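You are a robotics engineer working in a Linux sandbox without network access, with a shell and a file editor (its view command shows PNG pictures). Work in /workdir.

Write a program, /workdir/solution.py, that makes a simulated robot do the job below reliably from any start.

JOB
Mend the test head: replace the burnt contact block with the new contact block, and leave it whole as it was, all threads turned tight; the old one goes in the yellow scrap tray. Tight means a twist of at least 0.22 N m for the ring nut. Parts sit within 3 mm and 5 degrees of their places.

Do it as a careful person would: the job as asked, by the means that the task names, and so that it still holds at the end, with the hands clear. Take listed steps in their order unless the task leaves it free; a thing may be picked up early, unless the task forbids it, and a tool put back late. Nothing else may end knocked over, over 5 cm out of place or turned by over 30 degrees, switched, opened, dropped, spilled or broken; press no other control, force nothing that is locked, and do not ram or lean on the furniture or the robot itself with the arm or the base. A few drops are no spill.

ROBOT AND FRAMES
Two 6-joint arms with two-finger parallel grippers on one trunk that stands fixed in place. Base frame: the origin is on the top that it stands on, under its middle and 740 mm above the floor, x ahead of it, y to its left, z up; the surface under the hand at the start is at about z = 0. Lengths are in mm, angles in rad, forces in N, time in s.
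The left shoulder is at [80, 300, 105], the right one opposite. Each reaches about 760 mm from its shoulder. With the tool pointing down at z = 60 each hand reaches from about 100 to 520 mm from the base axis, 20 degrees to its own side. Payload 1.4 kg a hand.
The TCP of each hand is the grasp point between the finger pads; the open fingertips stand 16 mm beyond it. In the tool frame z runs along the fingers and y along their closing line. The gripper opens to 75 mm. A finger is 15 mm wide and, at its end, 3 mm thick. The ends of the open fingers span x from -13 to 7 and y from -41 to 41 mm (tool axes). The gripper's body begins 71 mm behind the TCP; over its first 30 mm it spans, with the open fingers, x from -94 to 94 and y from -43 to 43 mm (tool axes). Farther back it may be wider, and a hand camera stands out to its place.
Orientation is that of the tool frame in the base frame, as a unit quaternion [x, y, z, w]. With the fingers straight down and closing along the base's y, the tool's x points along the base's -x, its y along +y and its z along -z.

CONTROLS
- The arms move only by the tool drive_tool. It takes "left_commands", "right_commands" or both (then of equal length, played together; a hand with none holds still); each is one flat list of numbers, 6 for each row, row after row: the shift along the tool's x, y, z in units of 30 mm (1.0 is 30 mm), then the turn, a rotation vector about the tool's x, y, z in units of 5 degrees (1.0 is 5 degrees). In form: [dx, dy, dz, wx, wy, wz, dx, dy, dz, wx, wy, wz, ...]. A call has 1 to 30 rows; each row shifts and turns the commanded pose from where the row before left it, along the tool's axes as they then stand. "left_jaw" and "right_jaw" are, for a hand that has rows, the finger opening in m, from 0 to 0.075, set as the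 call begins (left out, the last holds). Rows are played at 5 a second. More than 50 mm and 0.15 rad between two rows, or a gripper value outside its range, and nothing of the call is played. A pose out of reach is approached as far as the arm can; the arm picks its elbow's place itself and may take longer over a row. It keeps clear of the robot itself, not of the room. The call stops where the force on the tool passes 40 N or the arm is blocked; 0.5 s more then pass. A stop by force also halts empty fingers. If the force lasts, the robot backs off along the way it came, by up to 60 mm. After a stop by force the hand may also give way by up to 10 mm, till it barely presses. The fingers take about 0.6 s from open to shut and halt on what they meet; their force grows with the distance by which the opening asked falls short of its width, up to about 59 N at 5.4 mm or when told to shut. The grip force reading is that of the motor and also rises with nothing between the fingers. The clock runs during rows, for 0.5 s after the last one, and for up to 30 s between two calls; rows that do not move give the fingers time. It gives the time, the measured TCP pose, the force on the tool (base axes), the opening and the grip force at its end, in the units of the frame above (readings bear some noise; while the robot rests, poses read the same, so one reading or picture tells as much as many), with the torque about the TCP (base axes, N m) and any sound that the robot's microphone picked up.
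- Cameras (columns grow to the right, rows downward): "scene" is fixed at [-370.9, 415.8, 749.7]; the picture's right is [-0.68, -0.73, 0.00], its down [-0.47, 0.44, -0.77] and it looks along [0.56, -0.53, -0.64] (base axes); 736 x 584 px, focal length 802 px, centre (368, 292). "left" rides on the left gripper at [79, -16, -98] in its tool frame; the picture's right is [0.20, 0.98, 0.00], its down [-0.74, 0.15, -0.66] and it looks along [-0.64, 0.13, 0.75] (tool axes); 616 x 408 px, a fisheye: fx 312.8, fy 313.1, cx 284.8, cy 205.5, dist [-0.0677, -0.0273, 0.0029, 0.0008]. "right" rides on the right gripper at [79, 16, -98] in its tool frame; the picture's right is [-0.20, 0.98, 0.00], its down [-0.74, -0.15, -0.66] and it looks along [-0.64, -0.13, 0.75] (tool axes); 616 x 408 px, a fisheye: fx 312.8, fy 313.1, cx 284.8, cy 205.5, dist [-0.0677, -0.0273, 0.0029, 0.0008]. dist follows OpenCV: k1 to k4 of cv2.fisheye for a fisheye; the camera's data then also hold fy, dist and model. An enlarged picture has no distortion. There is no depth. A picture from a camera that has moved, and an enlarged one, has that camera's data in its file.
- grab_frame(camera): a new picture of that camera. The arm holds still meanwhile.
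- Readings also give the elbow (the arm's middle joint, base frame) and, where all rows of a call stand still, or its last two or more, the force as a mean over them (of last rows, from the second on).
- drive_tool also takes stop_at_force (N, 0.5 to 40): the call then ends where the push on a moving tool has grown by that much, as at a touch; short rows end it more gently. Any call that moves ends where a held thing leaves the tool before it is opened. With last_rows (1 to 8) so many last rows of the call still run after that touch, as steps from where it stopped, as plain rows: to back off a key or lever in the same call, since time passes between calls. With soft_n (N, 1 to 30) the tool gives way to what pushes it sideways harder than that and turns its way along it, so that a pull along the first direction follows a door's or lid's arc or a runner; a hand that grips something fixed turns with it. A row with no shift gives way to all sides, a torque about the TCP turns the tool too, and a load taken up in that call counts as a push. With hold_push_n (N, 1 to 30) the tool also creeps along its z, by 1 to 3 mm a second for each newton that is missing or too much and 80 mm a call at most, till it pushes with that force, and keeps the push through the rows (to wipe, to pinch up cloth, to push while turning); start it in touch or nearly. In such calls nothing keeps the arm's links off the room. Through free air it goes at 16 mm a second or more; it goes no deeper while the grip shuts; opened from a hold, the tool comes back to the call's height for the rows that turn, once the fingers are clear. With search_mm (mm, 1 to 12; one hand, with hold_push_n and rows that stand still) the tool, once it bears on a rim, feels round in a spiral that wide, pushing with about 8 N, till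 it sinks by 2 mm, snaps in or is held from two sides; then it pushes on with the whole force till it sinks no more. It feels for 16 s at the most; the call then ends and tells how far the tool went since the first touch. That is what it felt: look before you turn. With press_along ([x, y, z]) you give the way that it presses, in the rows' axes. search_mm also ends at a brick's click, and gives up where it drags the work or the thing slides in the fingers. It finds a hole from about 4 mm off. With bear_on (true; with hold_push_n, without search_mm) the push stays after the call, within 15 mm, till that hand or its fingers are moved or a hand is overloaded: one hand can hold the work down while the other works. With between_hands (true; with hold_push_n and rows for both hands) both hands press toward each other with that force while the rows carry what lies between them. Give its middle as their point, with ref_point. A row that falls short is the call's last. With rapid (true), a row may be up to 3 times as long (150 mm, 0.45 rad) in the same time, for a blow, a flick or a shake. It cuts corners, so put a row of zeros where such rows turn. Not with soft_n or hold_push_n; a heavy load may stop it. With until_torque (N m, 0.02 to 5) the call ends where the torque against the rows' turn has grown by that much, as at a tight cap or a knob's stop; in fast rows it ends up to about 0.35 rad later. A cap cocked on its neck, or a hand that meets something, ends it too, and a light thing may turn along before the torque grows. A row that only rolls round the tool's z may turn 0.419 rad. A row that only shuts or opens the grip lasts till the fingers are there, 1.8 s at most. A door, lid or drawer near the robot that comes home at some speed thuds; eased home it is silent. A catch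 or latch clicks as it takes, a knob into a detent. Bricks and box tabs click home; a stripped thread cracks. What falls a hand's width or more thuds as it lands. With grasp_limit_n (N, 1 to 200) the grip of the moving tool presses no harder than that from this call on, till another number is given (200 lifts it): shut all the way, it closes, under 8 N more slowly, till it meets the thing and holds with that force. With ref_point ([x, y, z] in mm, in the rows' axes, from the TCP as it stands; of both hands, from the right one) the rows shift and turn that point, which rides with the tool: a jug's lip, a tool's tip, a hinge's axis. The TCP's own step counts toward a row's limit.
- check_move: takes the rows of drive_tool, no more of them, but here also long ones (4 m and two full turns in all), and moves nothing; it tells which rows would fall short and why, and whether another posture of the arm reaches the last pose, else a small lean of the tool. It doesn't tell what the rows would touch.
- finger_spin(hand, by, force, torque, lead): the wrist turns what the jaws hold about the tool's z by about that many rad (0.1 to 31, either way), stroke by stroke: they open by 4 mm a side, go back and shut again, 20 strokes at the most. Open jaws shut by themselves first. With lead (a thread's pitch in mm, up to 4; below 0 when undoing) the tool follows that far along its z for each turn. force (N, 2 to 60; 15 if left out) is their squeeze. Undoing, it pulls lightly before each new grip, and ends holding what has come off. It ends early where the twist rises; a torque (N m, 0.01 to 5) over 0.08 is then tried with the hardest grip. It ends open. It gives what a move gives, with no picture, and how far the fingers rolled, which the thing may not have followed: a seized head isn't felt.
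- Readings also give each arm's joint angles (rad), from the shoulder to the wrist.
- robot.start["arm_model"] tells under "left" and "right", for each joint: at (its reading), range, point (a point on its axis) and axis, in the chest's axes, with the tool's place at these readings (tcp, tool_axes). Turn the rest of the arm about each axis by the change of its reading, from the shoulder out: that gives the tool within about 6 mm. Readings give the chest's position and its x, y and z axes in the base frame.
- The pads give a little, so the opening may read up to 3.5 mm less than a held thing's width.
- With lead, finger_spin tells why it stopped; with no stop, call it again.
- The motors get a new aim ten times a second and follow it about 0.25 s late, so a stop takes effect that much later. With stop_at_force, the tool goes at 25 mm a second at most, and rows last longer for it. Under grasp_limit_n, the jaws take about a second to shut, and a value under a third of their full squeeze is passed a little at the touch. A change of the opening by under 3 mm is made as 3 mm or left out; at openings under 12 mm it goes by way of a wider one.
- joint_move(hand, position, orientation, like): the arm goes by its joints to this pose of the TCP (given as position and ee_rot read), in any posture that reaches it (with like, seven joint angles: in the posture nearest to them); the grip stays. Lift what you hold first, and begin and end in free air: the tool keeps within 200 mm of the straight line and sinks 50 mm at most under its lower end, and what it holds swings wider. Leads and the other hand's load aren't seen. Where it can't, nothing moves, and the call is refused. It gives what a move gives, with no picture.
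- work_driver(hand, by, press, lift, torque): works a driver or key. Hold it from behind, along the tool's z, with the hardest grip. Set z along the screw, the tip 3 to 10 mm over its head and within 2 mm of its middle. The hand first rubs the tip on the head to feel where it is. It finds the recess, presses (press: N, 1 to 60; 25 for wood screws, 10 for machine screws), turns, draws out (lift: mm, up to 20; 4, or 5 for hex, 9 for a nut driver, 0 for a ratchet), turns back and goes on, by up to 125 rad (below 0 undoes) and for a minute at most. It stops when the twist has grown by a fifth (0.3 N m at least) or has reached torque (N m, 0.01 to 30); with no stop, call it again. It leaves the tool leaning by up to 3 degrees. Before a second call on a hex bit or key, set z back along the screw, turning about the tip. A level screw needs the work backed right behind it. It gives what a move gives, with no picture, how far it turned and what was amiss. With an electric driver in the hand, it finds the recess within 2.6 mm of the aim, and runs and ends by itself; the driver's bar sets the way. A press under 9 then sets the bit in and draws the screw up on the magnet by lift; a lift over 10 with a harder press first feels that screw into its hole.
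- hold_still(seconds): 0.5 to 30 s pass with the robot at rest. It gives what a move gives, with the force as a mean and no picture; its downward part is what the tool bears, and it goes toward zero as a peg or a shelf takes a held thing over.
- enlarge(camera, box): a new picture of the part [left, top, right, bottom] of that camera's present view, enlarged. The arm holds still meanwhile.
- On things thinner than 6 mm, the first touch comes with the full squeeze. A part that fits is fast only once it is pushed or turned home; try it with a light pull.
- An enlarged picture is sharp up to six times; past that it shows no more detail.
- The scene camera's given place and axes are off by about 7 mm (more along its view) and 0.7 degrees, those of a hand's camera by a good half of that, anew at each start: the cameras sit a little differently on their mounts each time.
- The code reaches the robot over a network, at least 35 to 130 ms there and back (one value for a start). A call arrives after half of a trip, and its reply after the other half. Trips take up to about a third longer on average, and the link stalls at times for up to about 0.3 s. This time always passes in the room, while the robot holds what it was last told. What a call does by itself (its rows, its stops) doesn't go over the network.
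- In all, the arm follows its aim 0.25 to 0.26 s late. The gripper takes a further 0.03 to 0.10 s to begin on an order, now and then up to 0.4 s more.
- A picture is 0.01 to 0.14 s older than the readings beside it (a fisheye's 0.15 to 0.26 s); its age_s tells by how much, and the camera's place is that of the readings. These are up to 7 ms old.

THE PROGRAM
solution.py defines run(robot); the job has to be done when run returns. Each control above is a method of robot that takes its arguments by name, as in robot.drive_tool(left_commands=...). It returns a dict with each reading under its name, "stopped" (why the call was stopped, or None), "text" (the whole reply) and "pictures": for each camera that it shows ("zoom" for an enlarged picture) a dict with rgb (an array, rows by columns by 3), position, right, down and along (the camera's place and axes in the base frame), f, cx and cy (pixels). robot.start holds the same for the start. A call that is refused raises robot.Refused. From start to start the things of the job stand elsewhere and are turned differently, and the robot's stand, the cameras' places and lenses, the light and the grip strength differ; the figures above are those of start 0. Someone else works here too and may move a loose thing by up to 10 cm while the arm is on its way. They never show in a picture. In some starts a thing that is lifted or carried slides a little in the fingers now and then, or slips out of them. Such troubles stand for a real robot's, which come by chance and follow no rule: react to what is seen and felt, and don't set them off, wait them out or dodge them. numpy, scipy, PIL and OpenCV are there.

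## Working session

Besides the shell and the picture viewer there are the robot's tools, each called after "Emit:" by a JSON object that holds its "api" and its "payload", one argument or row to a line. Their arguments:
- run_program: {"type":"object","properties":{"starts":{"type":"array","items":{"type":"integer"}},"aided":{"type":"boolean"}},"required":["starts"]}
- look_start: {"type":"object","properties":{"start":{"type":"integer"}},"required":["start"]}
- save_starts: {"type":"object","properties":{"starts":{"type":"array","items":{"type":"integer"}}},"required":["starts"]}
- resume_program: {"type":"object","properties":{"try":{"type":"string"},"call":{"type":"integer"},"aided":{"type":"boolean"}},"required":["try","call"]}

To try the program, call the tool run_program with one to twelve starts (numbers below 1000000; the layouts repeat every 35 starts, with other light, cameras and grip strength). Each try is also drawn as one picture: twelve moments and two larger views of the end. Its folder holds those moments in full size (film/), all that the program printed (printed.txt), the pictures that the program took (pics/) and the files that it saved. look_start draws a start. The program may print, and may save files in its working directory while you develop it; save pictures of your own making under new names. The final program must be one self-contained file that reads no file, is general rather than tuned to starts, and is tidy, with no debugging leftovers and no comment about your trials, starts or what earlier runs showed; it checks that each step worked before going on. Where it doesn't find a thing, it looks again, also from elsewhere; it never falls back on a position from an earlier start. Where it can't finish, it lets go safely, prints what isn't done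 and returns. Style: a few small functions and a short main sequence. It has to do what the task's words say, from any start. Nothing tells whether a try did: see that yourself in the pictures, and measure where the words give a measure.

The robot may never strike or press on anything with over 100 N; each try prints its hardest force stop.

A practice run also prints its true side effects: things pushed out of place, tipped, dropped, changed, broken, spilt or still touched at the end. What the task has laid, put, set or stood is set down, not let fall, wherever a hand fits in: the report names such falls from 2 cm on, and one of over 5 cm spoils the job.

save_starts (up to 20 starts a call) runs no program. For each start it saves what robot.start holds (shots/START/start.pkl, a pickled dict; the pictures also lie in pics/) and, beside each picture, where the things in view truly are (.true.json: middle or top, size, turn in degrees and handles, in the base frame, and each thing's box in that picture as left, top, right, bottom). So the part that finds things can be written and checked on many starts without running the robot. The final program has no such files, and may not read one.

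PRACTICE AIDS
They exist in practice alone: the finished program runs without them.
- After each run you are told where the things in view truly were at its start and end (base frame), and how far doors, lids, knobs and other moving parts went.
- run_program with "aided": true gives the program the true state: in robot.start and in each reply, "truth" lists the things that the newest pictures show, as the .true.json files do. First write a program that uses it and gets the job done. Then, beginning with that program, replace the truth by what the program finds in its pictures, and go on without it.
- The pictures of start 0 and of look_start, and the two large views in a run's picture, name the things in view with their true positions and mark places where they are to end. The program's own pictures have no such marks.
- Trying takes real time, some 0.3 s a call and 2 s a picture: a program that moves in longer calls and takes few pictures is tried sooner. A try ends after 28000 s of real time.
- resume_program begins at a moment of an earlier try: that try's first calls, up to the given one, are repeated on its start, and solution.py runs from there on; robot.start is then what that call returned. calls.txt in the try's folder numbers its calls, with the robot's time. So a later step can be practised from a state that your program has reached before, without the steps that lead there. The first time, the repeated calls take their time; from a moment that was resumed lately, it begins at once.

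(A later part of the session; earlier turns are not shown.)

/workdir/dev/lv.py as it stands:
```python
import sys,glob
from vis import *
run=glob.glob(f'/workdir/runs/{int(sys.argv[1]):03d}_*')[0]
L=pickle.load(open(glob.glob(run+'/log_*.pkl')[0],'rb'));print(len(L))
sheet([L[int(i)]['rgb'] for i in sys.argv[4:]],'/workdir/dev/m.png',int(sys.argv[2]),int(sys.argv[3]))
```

View /workdir/start0/pics/000_scene.png

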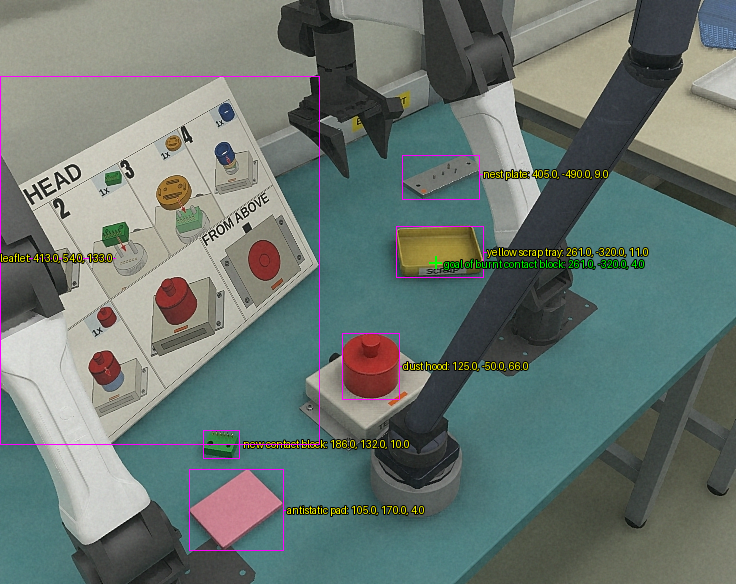

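```bash
cd /workdir; python3 - <<'E'
import json,pickle
import numpy as np
for s in range(35):
    th={}
    for c in ['scene','left','right']:
        for t in json.load(open(f'shots/{s}/pics/000_{c}.true.json'))['things']:
            if 'centre' in t: th.setdefault(t['name'].split()[0],(t,c))
    d=pickle.load(open(f'shots/{s}/start.pkl','rb'))
    print(s,' | '.join(f"{n[:4]}{'' if c=='scene' else '*'} {t['centre'][0]:.0f},{t['centre'][1]:.0f} y{t['yaw']:.0f}" for n,(t,c) in sorted(th.items())), 'L',np.round(d['left_position']).astype(int),'R',np.round(d['right_position']).astype(int))
print(json.load(open('shots/0/pics/000_scene.true.json')))
E
cat runs/012_start3/solution.py
```

```text
0 anti 105,170 y-90 | dust 125,-50 y-90 | leaf 413,54 y-78 | nest 405,-490 y-96 | new 186,132 y36 | yell 261,-320 y-129 L [396 300 109] R [ 399 -296  120]
1 anti 155,270 y-90 | dust 175,50 y-90 | leaf 471,-22 y-79 | nest 455,-390 y-95 | new 22,117 y-91 | yell 106,-156 y-104 L [396 296 119] R [ 398 -296  124]
2 anti 240,176 y-116 | dust 175,0 y-90 | leaf 495,28 y-77 | nest 455,-440 y-95 | new 255,145 y-82 | yell 206,-208 y-64 L [305 296 122] R [ 396 -296  123]
3 anti 155,320 y-90 | dust 175,100 y-90 | leaf 415,82 y-93 | nest 455,-340 y-95 | new 186,-59 y54 | yell 225,-195 y-68 L [303 296 141] R [ 398 -296  120]
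4 anti 155,420 y-90 | dust 175,200 y-90 | leaf 430,196 y-87 | nest 455,-240 y-95 | new 58,115 y-30 | yell 218,-66 y-69 L [305 296 128] R [ 398 -296  120]
5 anti 155,320 y-90 | dust 175,100 y-90 | leaf 472,56 y-105 | nest 455,-340 y-95 | new 263,201 y-27 | yell 195,-159 y-52 L [396 296 118] R [ 398 -296  121]
6 anti 155,170 y-90 | dust 175,-50 y-90 | leaf 411,48 y-105 | nest 455,-490 y-95 | new 229,99 y91 | yell 341,-276 y-87 L [303 297 147] R [ 396 -296  123]
7 anti 155,320 y-90 | dust 175,100 y-90 | leaf 499,51 y-98 | nest 455,-340 y-95 | new 333,256 y166 | yell 181,-167 y-107 L [397 296 107] R [ 397 -296  120]
8 anti 155,20 y-90 | dust 175,-200 y-90 | leaf 487,-282 y-98 | nest 455,-640 y-95 | new 179,-82 y-50 | yell 141,-484 y-122 L [395 296 116] R [ 387 -220  122]
9 anti 155,320 y-90 | dust 175,100 y-90 | leaf 440,98 y-94 | nest 455,-340 y-95 | new 239,312 y-120 | yell 151,-96 y-92 L [303 296 148] R [ 397 -296  121]
10 anti 155,320 y-90 | dust 175,100 y-90 | leaf 500,23 y-105 | nest 455,-340 y-95 | new 310,104 y108 | yell 157,-92 y-104 L [396 296 116] R [ 398 -296  121]
11 dust 175,0 y-90 | leaf 471,-20 y-105 | nest 455,-440 y-95 | new 69,151 y71 | yell 237,-270 y-69 L [398 296 117] R [ 396 -300  126]
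12 anti 155,420 y-90 | dust 175,200 y-90 | leaf 449,292 y-74 | nest 455,-240 y-95 | new 103,509 y-152 | yell 254,-67 y-108 L [305 299 149] R [ 398 -296  120]
13 anti 155,220 y-90 | dust 175,0 y-90 | leaf 460,-2 y-87 | nest 455,-440 y-95 | new 292,0 y90 | yell 253,-268 y-90 L [397 296 115] R [ 398 -296  120]
14 anti 155,320 y-90 | dust 175,100 y-90 | leaf 467,108 y-72 | nest 455,-340 y-95 | new 228,354 y156 | yell 218,-176 y-81 L [308 296 118] R [ 397 -296  120]
15 anti 155,320 y-90 | dust 175,100 y-90 | leaf 485,97 y-106 | nest 455,-340 y-95 | new 187,228 y65 | yell 147,-113 y-72 L [396 296 116] R [ 397 -295  121]
16 anti 155,120 y-90 | dust 175,-100 y-90 | leaf 455,-138 y-93 | nest 455,-540 y-95 | new 12,100 y53 | yell 256,-282 y-128 L [397 296 121] R [ 306 -296  126]
17 anti 155,220 y-90 | dust 175,0 y-90 | leaf 418,76 y-102 | nest 455,-440 y-95 | new 94,123 y101 | yell 260,-294 y-126 L [305 297 128] R [ 398 -296  124]
18 anti 155,320 y-90 | dust 175,100 y-90 | leaf 490,-5 y-78 | nest 455,-340 y-95 | new 293,277 y-3 | yell 142,-119 y-93 L [397 296 113] R [ 398 -296  120]
19 anti 155,320 y-90 | dust 175,100 y-90 | leaf 462,171 y-92 | nest 455,-340 y-95 | new 273,301 y125 | yell 221,-163 y-69 L [305 296 126] R [ 398 -296  121]
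20 anti 155,320 y-90 | dust 175,100 y-90 | leaf 484,128 y-86 | nest 455,-340 y-95 | new 310,76 y0 | yell 154,-175 y-76 L [304 296 132] R [ 397 -296  121]
21 anti 155,20 y-90 | dust 175,-200 y-90 | leaf 466,-146 y-85 | nest 455,-640 y-95 | new 98,-59 y179 | yell 147,-487 y-78 L [398 296 108] R [ 306 -297  125]
22 anti 155,120 y-90 | dust 175,-100 y-90 | leaf 444,-151 y-89 | nest 455,-540 y-95 | new 233,141 y-15 | yell 238,-269 y-84 L [397 296 125] R [ 305 -296  127]
23 anti 155,420 y-90 | dust 175,200 y-90 | leaf 403,300 y-76 | nest 455,-240 y-95 | new 195,350 y39 | yell 159,11 y-62 L [298 244 135] R [ 397 -296  121]
24 anti 155,20 y-90 | dust 175,-200 y-90 | leaf 470,-276 y-72 | nest 455,-640 y-95 | new 34,-78 y-150 | yell 189,-502 y-71 L [398 295 113] R [ 305 -296  126]
25 anti 155,320 y-90 | dust 175,100 y-90 | leaf 511,55 y-83 | nest 455,-340 y-95 | new 333,67 y63 | yell 161,-155 y-69 L [387 221 124] R [ 396 -296  122]
26 dust 175,50 y-90 | leaf 481,-25 y-84 | nest 455,-390 y-95 | new 280,70 y-150 | yell 171,-193 y-100 L [396 296 114] R [ 398 -296  120]
27 anti 155,220 y-90 | dust 175,0 y-90 | leaf 482,-117 y-103 | nest 455,-440 y-95 | new 97,133 y121 | yell 177,-191 y-75 L [397 296 120] R [ 306 -296  126]
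28 anti 155,220 y-90 | dust 175,0 y-90 | leaf 482,-82 y-83 | nest 455,-440 y-95 | new 278,185 y92 | yell 191,-249 y-105 L [398 296 115] R [ 398 -296  120]
29 anti 155,20 y-90 | dust 175,-200 y-90 | leaf 502,-242 y-101 | nest 455,-640 y-95 | new 62,-111 y-54 | yell 127,-419 y-88 L [396 297 118] R [ 386 -220  124]
30 anti 155,170 y-90 | dust 175,-50 y-90 | leaf 377,78 y-100 | nest 455,-490 y-95 | new 51,135 y-173 | yell 286,-248 y-54 L [306 297 121] R [ 397 -295  122]
31 anti 155,320 y-90 | dust 175,100 y-90 | leaf 489,55 y-77 | nest 455,-340 y-95 | new 287,139 y-26 | yell 204,-176 y-119 L [304 297 132] R [ 397 -296  121]
32 anti 155,320 y-90 | dust 175,100 y-90 | leaf 495,81 y-81 | nest 455,-340 y-95 | new 264,234 y-95 | yell 168,-193 y-77 L [304 296 130] R [ 396 -296  124]
33 dust 125,50 y-90 | leaf 441,39 y-72 | nest 405,-390 y-95 | new 9,174 y6 | yell 133,-136 y-90 L [393 299 120] R [ 397 -296  124]
34 anti 67,432 y-60 | dust 175,200 y-90 | leaf 444,265 y-91 | nest 455,-240 y-95 | new 49,487 y112 | yell 206,-29 y-110 L [304 296 139] R [ 397 -297  121]
{'time_s': 0.0, 'things': [{'name': 'new contact block', 'centre': [186.0, 132.0, 10.0], 'size': [34.0, 24.0, 21.0], 'yaw': 36.0, 'tilt': 0, 'foot_top_z': [0.0, 21.0], 'box': [203, 430, 239, 458]}, {'name': 'dust hood', 'centre': [125.0, -50.0, 66.0], 'size': [68.0, 68.0, 64.0], 'yaw': -90.0, 'tilt': 0, 'foot_top_z': [34.0, 99.0], 'box': [342, 333, 399, 399]}, {'name': 'yellow scrap tray', 'top': [261.0, -320.0, 4.0], 'size': [112.0, 86.0], 'yaw': -129.0}, {'name': 'yellow scrap tray', 'centre': [261.0, -320.0, 11.0], 'size': [120.0, 95.0, 22.0], 'yaw': -129.0, 'tilt': 0, 'foot_top_z': [0.0, 22.0], 'box': [396, 226, 483, 277]}, {'name': 'nest plate', 'centre': [405.0, -490.0, 9.0], 'size': [142.0, 54.0, 17.0], 'yaw': -96.0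, 'tilt': 0, 'foot_top_z': [0.0, 17.0], 'box': [402, 155, 479, 199]}, {'name': 'leaflet', 'centre': [413.0, 54.0, 133.0], 'size': [420.0, 193.0, 265.0], 'yaw': -78.0, 'tilt': 0, 'foot_top_z': [0.0, 265.0], 'box': [0, 76, 319, 444]}, {'name': 'antistatic pad', 'centre': [105.0, 170.0, 4.0], 'size': [80.0, 64.0, 8.0], 'yaw': -90.0, 'tilt': 0, 'foot_top_z': [0.0, 8.0], 'box': [189, 469, 283, 550]}]}
import sys; sys.path.insert(0,'/workdir/dev')
from hand import *
R=np.radians
def roll(a,by,lead=0,rate=.3,**kw):
    n=int(abs(by)/rate)+1
    return a.rows([[0,0,by/n/2/np.pi*lead,0,0,by/n]]*n,**kw)
def run(robot):
    a,X=resume(robot,'left','009_start3')
    G=lambda x,y,z,yaw:X@down((x,y,z),R(yaw))
    HELD=[185,100,385,300]
    def park(x,y,z,yaw,tag):
        a.line(G(x,y,135,yaw));a.view(HELD,tag+' held');a.line(G(x,y,z+12,yaw));a.line(G(x,y,z-12,yaw),stop_at_force=4);print('park',rel(a,X))
        a.jaw(75,n=2)
        for dz,dy,dx in((25,0,0),(45,50,20),(45,-50,20)):
            a.line(G(x,y,z+dz,yaw) if dy==0 else G(x,y,z+dz,yaw+dy)@pose(p=(-dx,0,0)));a.view([200,60,370,230],tag+' table')
        print(tr(a,tag));a.line(G(x,y,135,yaw))
    def survey(tag):
        nonlocal X
        for p,y in (((0,0,115),-60),((0,0,105),-100),((-15,0,100),0)):
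            a.line(G(*p,y));X=a.head(X);a.view([215,70,375,230],tag)
    roll(a,R(90));a.line(G(0,0,73,-60));a.jaw(0,n=2,grasp_limit_n=40)
    a.line(G(0,0,115,-60),step=8);print(rel(a,X));a.view(HELD,'ring held')
    park(-110,45,30,-90,'ring')
    survey('plate on head')
    a.line(G(0,0,95,-90));X=a.head(X);a.goto(G(0,0,74,-90));a.jaw(0,n=2,grasp_limit_n=25);print(rel(a,X));a.view(HELD,'plate gripped')
    a.line(G(0,0,100,-90),step=5);print(rel(a,X));a.view(HELD,'plate held')
    park(75,100,18,-50,'guide')
    survey('burnt on head')
    a.line(G(0,0,90,-90));X=a.head(X);a.goto(G(0,0,63,-90),jaw=45);a.jaw(0,n=2,grasp_limit_n=25);print(rel(a,X));a.view(HELD,'burnt gripped')
    a.line(G(0,0,95,-90),step=5);print(rel(a,X));a.view(HELD,'burnt held');a.line(G(0,0,135,-90))
    park(70,-110,19,-70,'burnt')
    survey('bare')
    a.line(G(-5,45,90,-60),jaw=0);a.line(G(-5,45,60,-60));X=a.head(X);a.line(G(-5,45,40,-60),stop_at_force=4);X=a.head(X);print('touch',rel(a,X))
    a.line(G(-5,45,135,-60),jaw=75)
    for y,z in((-70,90),(-70,55),(-20,50),(-120,50)):
        a.line(G(11,-159,z if z<90 else 135,y));a.view([200,60,370,230],'new table')
    a.save();pickle.dump((a.M,X),open('state.pkl','wb'))
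    print([(i,l['tag']) for i,l in enumerate(a.log) if l['tag']])
```

```bash
cd /workdir/dev; python3 lv.py 12 5 300 0 2 3 6 8 13 15 16 19 26 28 32 39 40 41; cat c5.py c6.py | head -60
```

```text
43
from v2 import *
L=pickle.load(open('../runs/012_start3/log_left.pkl','rb'));L8=pickle.load(open('../runs/008_start3/log_left.pkl','rb'))
R0=L[5]['X'][:3,:3];ims=[]
def go(name,ls,yaws,make,par,fixed,cls,z,show):
    V=[mv(l) for l in ls];Xs=[fit(v,pose(R0@rz(np.radians(y)),centroid(v,cls,z)),make(par),sigma=(10,10,10,.01,.01,.1),reaches=(40,30,20,12,8))[0] for v,y in zip(V,yaws)]
    print(name);Xs,par=bundle(V,Xs,make,par,[k for k in par if k not in fixed],reaches=(20,12,8,5,3,3))
    for X in Xs: print('  ',X[:3,3],np.degrees(logr(X[:3,:3])))
    ims.extend(draw(V[i],Xs[i],make(par)) for i in show)
blk=lambda p,i=0:[(box((-p['x'],p['x']),(-p['y'],p['y']),(0,p['h'])),'green','!green'),(box((-p['x'],p['x']),(-p['y'],p['y']),(p['h'],)),'crease','green'),(cyl(p['r1'],p['h'],at=(p['x1'],p['y1']),n=24),'hole','green'),(cyl(p['r2'],p['h'],at=(p['x2'],p['y2']),n=24),'hole','green')]
go('block',L[39:43],[144]*4,blk,dict(x=12,y=17,h=12,r1=3.5,x1=5,y1=-11,r2=2.5,x2=5,y2=11),('y',),'green',8,[2])
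pl=lambda p,i=0:[(cyl(p['r'],0,p['h']),'amber','!amber'),(cyl(p['r'],p['h']),'crease','amber'),(cyl(p['r1'],p['h'],at=(p['x1'],p['y1']),n=24),'hole','amber'),(cyl(p['r2'],p['h'],at=(p['x2'],p['y2']),n=24),'hole','amber'),(box((p['sx0'],p['sx1']),(-p['sy'],p['sy']),(p['h'],)),'hole','amber')]
ls=[L[i] for i in (6,8,10,15,16,17)]
V=[mv(l) for l in ls]
par=dict(r=24,h=8,r1=3.5,x1=5,y1=-11,r2=2.5,x2=5,y2=11,sx0=-9,sx1=-5,sy=13)
Xs=[L[i-1]['X']@pose(p=(0,0,56)) for i in (6,8,10)]+[pose(R0@rz(np.radians(40)),centroid(v,'amber',6)) for v in V[3:]]
Xs=[fit(v,X,pl(par),sigma=(10,10,10,.01,.01,.1))[0] for v,X in zip(V,Xs)]
Xs,par=bundle(V,Xs,pl,par,[k for k in par if k!='r'],reaches=(20,12,8,5,3,3));ims.append(draw(V[0],Xs[0],pl(par)));ims.append(draw(V[4],Xs[4],pl(par)))
for i,X in zip((6,8,10),Xs): D=inv(L[i-1]['X'])@X;print('  ',D[:3,3],np.degrees(logr(D[:3,:3])))
nut=lambda p,i=0:[(np.r_[cyl(p['r0'],0),cyl(p['r'],p['h1']),cyl(p['r2'],p['h'])],'blue','!blue'),(cyl(p['ri'],p['h']),'!blue','blue'),(cyl(p['r2'],p['h']),'crease','blue')]
ls=[L8[i] for i in (10,12,14,16)]+L[2:5];V=[mv(l) for l in ls];par=dict(r0=28.5,r=29,h1=30,r2=28,h=31,ri=21)
Xs=[L8[i-1]['X']@pose(p=(0,0,38)) for i in (10,12,14,16)]+[pose(R0,centroid(v,'blue',20)) for v in V[4:]]
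Xs=[fit(v,X,nut(par),sigma=(10,10,10,.01,.01,.001),reaches=(50,40,30,20,12,8))[0] for v,X in zip(V,Xs)]
Xs,par=bundle(V,Xs,nut,par,['r0','h1','r2','ri'],reaches=(20,12,8,5,3,3));ims.append(draw(V[1],Xs[1],nut(par)));ims.append(draw(V[6],Xs[6],nut(par)))
for i,X in zip((10,12,14,16),Xs): D=inv(L8[i-1]['X'])@X;print('  ',D[:3,3],np.degrees(logr(D[:3,:3])))
hood=lambda p,i=0:[(np.r_[cyl(p['r0'],0),cyl(34,p['h1']),cyl(p['r2'],p['h'])],'red','!red'),(cyl(p['rk'],p['hk']),'crease','red')]
ls=[L8[i] for i in (1,2,3,4,8)];V=[mv(l) for l in ls];par=dict(r0=33.5,h1=40.5,r2=33,h=42,rk=9.5,hk=64.5)
Xs=[L8[i]['X']@pose(p=(0,0,34)) for i in (1,2,3,3)]+[pose(R0,centroid(V[-1],'red',30))]
Xs=[fit(v,X,hood(par),sigma=(10,10,10,.01,.01,.001))[0] for v,X in zip(V[:4],Xs)]
Xs,par=bundle(V[:4],Xs,hood,par,list(par),reaches=(8,5,3,3));ims.append(draw(V[3],Xs[3],hood(par)))
for i,X in zip((1,2,3,3),Xs): D=inv(L8[i]['X'])@X;print('  ',D[:3,3],np.degrees(logr(D[:3,:3])))
sheet(ims,'m.png')
from v2 import *
import json
ims=[]
for s in (3,5):
    d=pickle.load(open(f'../shots/{s}/start.pkl','rb'));v=View(d['pictures']['scene'])
    t=[t for t in json.load(open(f'../shots/{s}/pics/000_scene.true.json'))['things'] if t['name']=='leaflet'][0]
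    X=pose(rz(np.radians(t['yaw']+90)),t['centre'][:2]+[0]);im=v.rgb.copy()
    for top,c in((35,(255,0,0)),(60,(0,0,255))):
        P=v.px(app(X,[(-96.5,-210,0),(-96.5,210,0),(top,210,265),(top,-210,265),(-96.5,-210,0),(96.5,-210,0)]))
        cv2.polylines(im,[P.round().astype(np.int32)],False,c,1)
    ims.append(im[:500,236:])
L=pickle.load(open('../runs/012_start3/log_left.pkl','rb'))
v=mv(L[36]);pads=[(box((-9.7,-7.3),(y-1.2,y+1.2),(44.1,)),'gold','pale') for y in (np.arange(6)-2.5)*4.5]
X,q,r=fit(v,L[35]['X'],pads,sigma=(2,2,1,.002,.002,.02),reaches=(8,5,3));print((inv(L[35]['X'])@X)[:3,3],q,r)
im=draw(v,X,pads,2)
for z in (44,62,64): im=draw(v,X,[(cyl(3,z,at=(4,-11)),'a','a'),(cyl(2,z,at=(4,11)),'a','a')],2,im)
im=draw(v,X,[(cyl(24,44),'a','a')],2,im)
ims.append(im[440:940,330:830])
sheet(ims,'m.png')
```

View /workdir/dev/m.png

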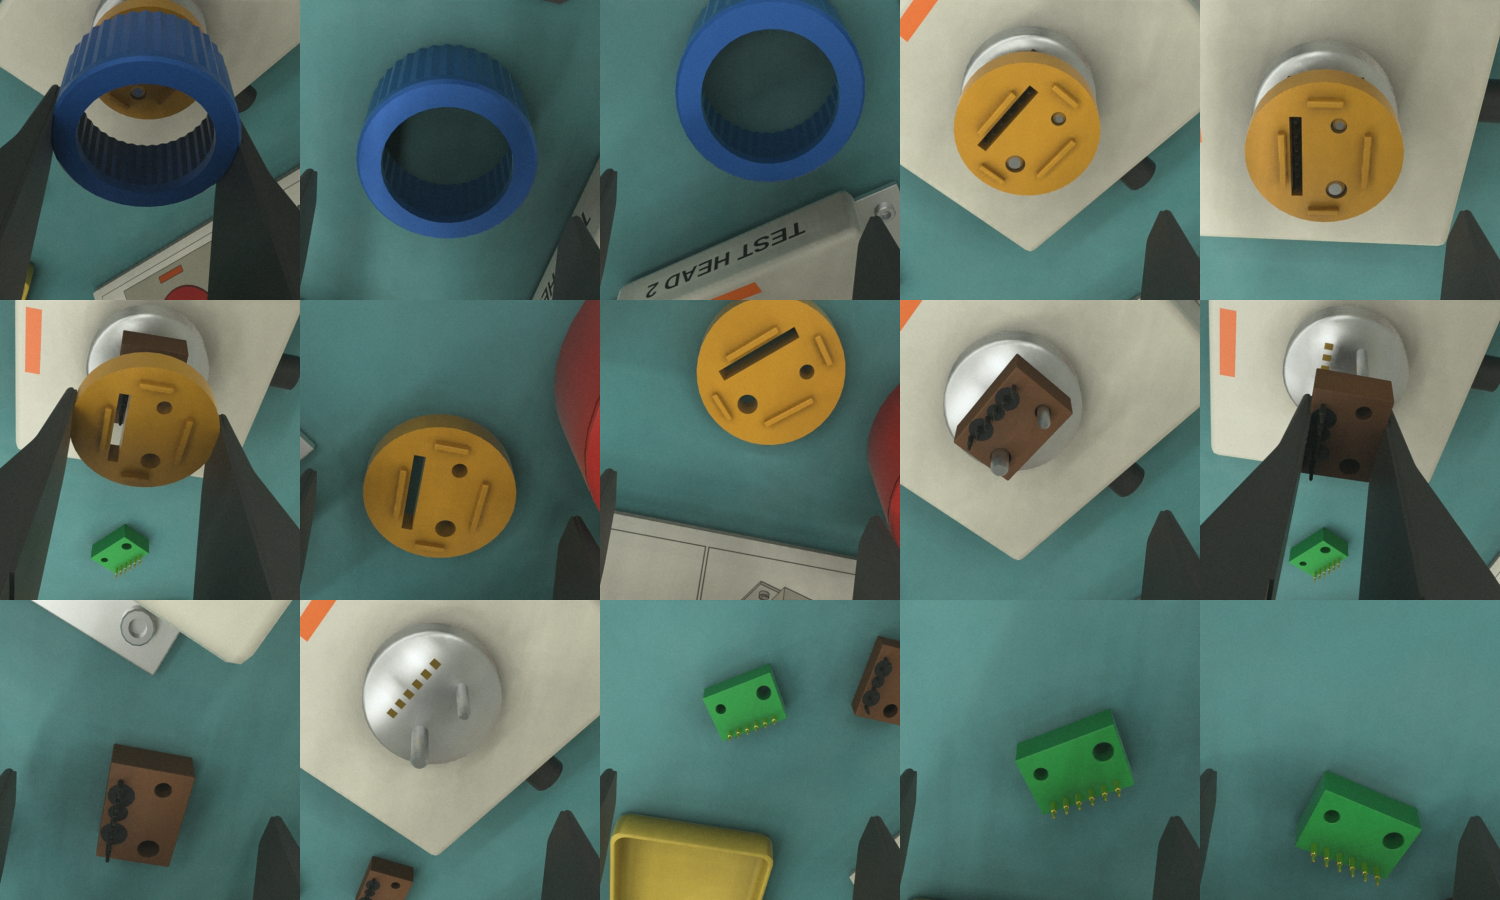

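```bash
cd /workdir/dev; python3 - <<'E'
import pickle,numpy as np,cv2
np.set_printoptions(precision=3,suppress=True,linewidth=170)
d=pickle.load(open('../shots/0/start.pkl','rb'))
print(d['arm_model']['left']['range'], d['arm_model']['right']['range'])
print({k:(v if k!='rgb' else v.shape) for k,v in d['pictures']['left'].items()})
for s in range(0,35,2):
    d=pickle.load(open(f'../shots/{s}/start.pkl','rb'));o=[]
    for c in ('scene','left','right'):
        im=cv2.GaussianBlur(d['pictures'][c]['rgb'].astype(np.float32),(0,0),1)
        h,sa,v=cv2.split(cv2.cvtColor(im/255,cv2.COLOR_RGB2HSV))
        m=(h>145)&(h<205)&(sa>.2)&(v>.15)
        t=np.median(im[m],0);g=np.array([78,120,118])/t
        w=im*g;h,sa,v=cv2.split(cv2.cvtColor(w/255,cv2.COLOR_RGB2HSV));p=(sa<.25)&(v>.55)
        q=np.median(w[p],0) if p.sum()>500 else np.ones(3)
        o.append(f"{m.mean():.2f} {t.astype(int)} {(q/q[1]).round(2)} {q[1]:.0f}")
    print(s,' | '.join(o))
E
```

```text
[[-2.58309, 3.01942], [-1.53589, 2.05949], [0.0, 0.0], [0.03491, 3.05433], [-1.53589, 1.53589], [0.03491, 3.10669], [-2.05949, 2.05949]] [[-2.58309, 3.01942], [-1.53589, 2.05949], [0.0, 0.0], [0.03491, 3.05433], [-1.53589, 1.53589], [0.03491, 3.10669], [-2.05949, 2.05949]]
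{'position': array([319.6, 283.6, 208.7]), 'right': array([-0.201,  0.98 ,  0.007]), 'down': array([0.756, 0.15 , 0.637]), 'along': array([ 0.623,  0.133, -0.771]), 'f': 312.8, 'cx': 284.8, 'cy': 205.5, 'fy': 313.1, 'dist': array([-0.068, -0.027,  0.003,  0.001]), 'model': 'fisheye', 'age_s': 0.184, 'rgb': (408, 616, 3)}Traceback (most recent call last):
  File "<stdin>", line 13, in <module>
cv2.error: OpenCV(4.12.0) /io/opencv/modules/imgproc/src/color.simd_helpers.hpp:94: error: (-2:Unspecified error) in function 'cv::impl::{anonymous}::CvtHelper<VScn, VDcn, VDepth, sizePolicy>::CvtHelper(cv::InputArray, cv::OutputArray, int) [with VScn = cv::impl::{anonymous}::Set<3, 4>; VDcn = cv::impl::{anonymous}::Set<3>; VDepth = cv::impl::{anonymous}::Set<0, 5>; cv::impl::{anonymous}::SizePolicy sizePolicy = cv::impl::<unnamed>::NONE; cv::InputArray = const cv::_InputArray&; cv::OutputArray = const cv::_OutputArray&]'
> Unsupported depth of input image:
>     'VDepth::contains(depth)'
> where
>     'depth' is 6 (CV_64F)
```

```bash
cd /workdir/dev; python3 - <<'E'
import pickle,numpy as np,cv2
np.set_printoptions(precision=3,suppress=True,linewidth=170)
for s in range(0,35,2):
    d=pickle.load(open(f'../shots/{s}/start.pkl','rb'));o=[]
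    for c in ('scene','left','right'):
        im=cv2.GaussianBlur(d['pictures'][c]['rgb'].astype(np.float32),(0,0),1)
        h,sa,v=cv2.split(cv2.cvtColor(im/255,cv2.COLOR_RGB2HSV))
        m=(h>145)&(h<205)&(sa>.2)&(v>.15)
        t=np.median(im[m],0);g=np.array([78,120,118])/t
        w=(im*g).astype(np.float32);h,sa,v=cv2.split(cv2.cvtColor(w/255,cv2.COLOR_RGB2HSV));p=(sa<.25)&(v>.55)
        q=np.median(w[p],0) if p.sum()>500 else np.ones(3)
        o.append(f"{m.mean():.2f} {t.astype(int)} {(q/q[1]).round(2)} {q[1]:.0f}")
    print(s,' | '.join(o))
E
```

```text
0 0.34 [ 76 120 120] [1.04 1.   0.88] 168 | 0.34 [ 66 102 100] [1.04 1.   0.92] 201 | 0.45 [ 69 110 108] [1.02 1.   0.9 ] 154
2 0.38 [ 88 140 141] [1.04 1.   0.94] 167 | 0.50 [ 87 133 132] [1.01 1.   0.91] 166 | 0.46 [ 90 138 135] [1.03 1.   0.91] 161
4 0.24 [ 88 139 139] [1.  1.  0.9] 159 | 0.37 [ 95 158 167] [1.01 1.   0.93] 160 | 0.43 [ 95 147 144] [1.01 1.   0.89] 164
6 0.26 [ 71 110 109] [1.02 1.   0.94] 163 | 0.42 [ 71 109 107] [1.03 1.   0.91] 155 | 0.40 [ 66 104 105] [1.02 1.   0.9 ] 160
8 0.28 [ 82 129 128] [1.01 1.   0.9 ] 165 | 0.49 [ 72 116 115] [1.01 1.   0.9 ] 157 | 0.31 [ 89 139 138] [1.   1.   0.92] 172
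10 0.29 [ 81 120 119] [1.03 1.   0.92] 154 | 0.49 [ 72 109 108] [1.03 1.   0.92] 160 | 0.40 [ 73 113 112] [1.02 1.   0.91] 167
12 0.20 [ 78 119 115] [1.01 1.   0.9 ] 159 | 0.34 [ 79 122 119] [1.02 1.   0.91] 166 | 0.45 [ 89 142 141] [1.01 1.   0.89] 180
14 0.29 [ 83 131 135] [1.01 1.   0.92] 158 | 0.46 [ 80 120 122] [1.02 1.   0.91] 160 | 0.46 [ 79 125 132] [1.01 1.   0.9 ] 155
16 0.26 [ 94 146 147] [1.  1.  0.9] 159 | 0.50 [ 71 108 105] [1.02 1.   0.9 ] 151 | 0.34 [ 96 146 146] [1.01 1.   0.9 ] 165
18 0.24 [ 84 125 117] [1.   1.   0.89] 164 | 0.47 [ 77 113 106] [1.01 1.   0.93] 173 | 0.42 [ 88 128 120] [1.01 1.   0.89] 166
20 0.31 [ 68 108 101] [1.01 1.   0.91] 157 | 0.46 [61 92 83] [1.04 1.   0.91] 159 | 0.47 [ 72 111 102] [1.01 1.   0.9 ] 163
22 0.29 [ 65 106 110] [1.01 1.   0.91] 157 | 0.67 [44 82 90] [1.05 1.   0.9 ] 163 | 0.34 [ 69 112 117] [1.03 1.   0.9 ] 161
24 0.29 [ 85 126 121] [1.01 1.   0.94] 148 | 0.50 [62 95 94] [1.02 1.   0.9 ] 159 | 0.40 [ 76 108 101] [1.01 1.   0.92] 167
26 0.27 [101 151 144] [1.01 1.   0.92] 154 | 0.50 [ 66 102  97] [1.04 1.   0.92] 168 | 0.41 [ 86 130 125] [1.01 1.   0.91] 166
28 0.30 [ 70 107 104] [1.02 1.   0.91] 157 | 0.51 [ 74 112 109] [1.02 1.   0.89] 149 | 0.37 [ 67 102  98] [1.03 1.   0.92] 163
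30 0.20 [ 86 137 135] [1.01 1.   0.94] 155 | 0.37 [ 86 126 120] [1.01 1.   0.9 ] 158 | 0.50 [ 86 124 120] [1.01 1.   0.9 ] 150
32 0.32 [ 75 114 113] [1.01 1.   0.91] 159 | 0.49 [ 84 134 133] [1.04 1.   0.9 ] 155 | 0.43 [ 78 124 124] [1.01 1.   0.89] 162
34 0.22 [ 75 113 113] [1.01 1.   0.93] 162 | 0.37 [59 93 97] [1.03 1.   0.92] 164 | 0.49 [ 70 117 125] [1.01 1.   0.9 ] 158
```

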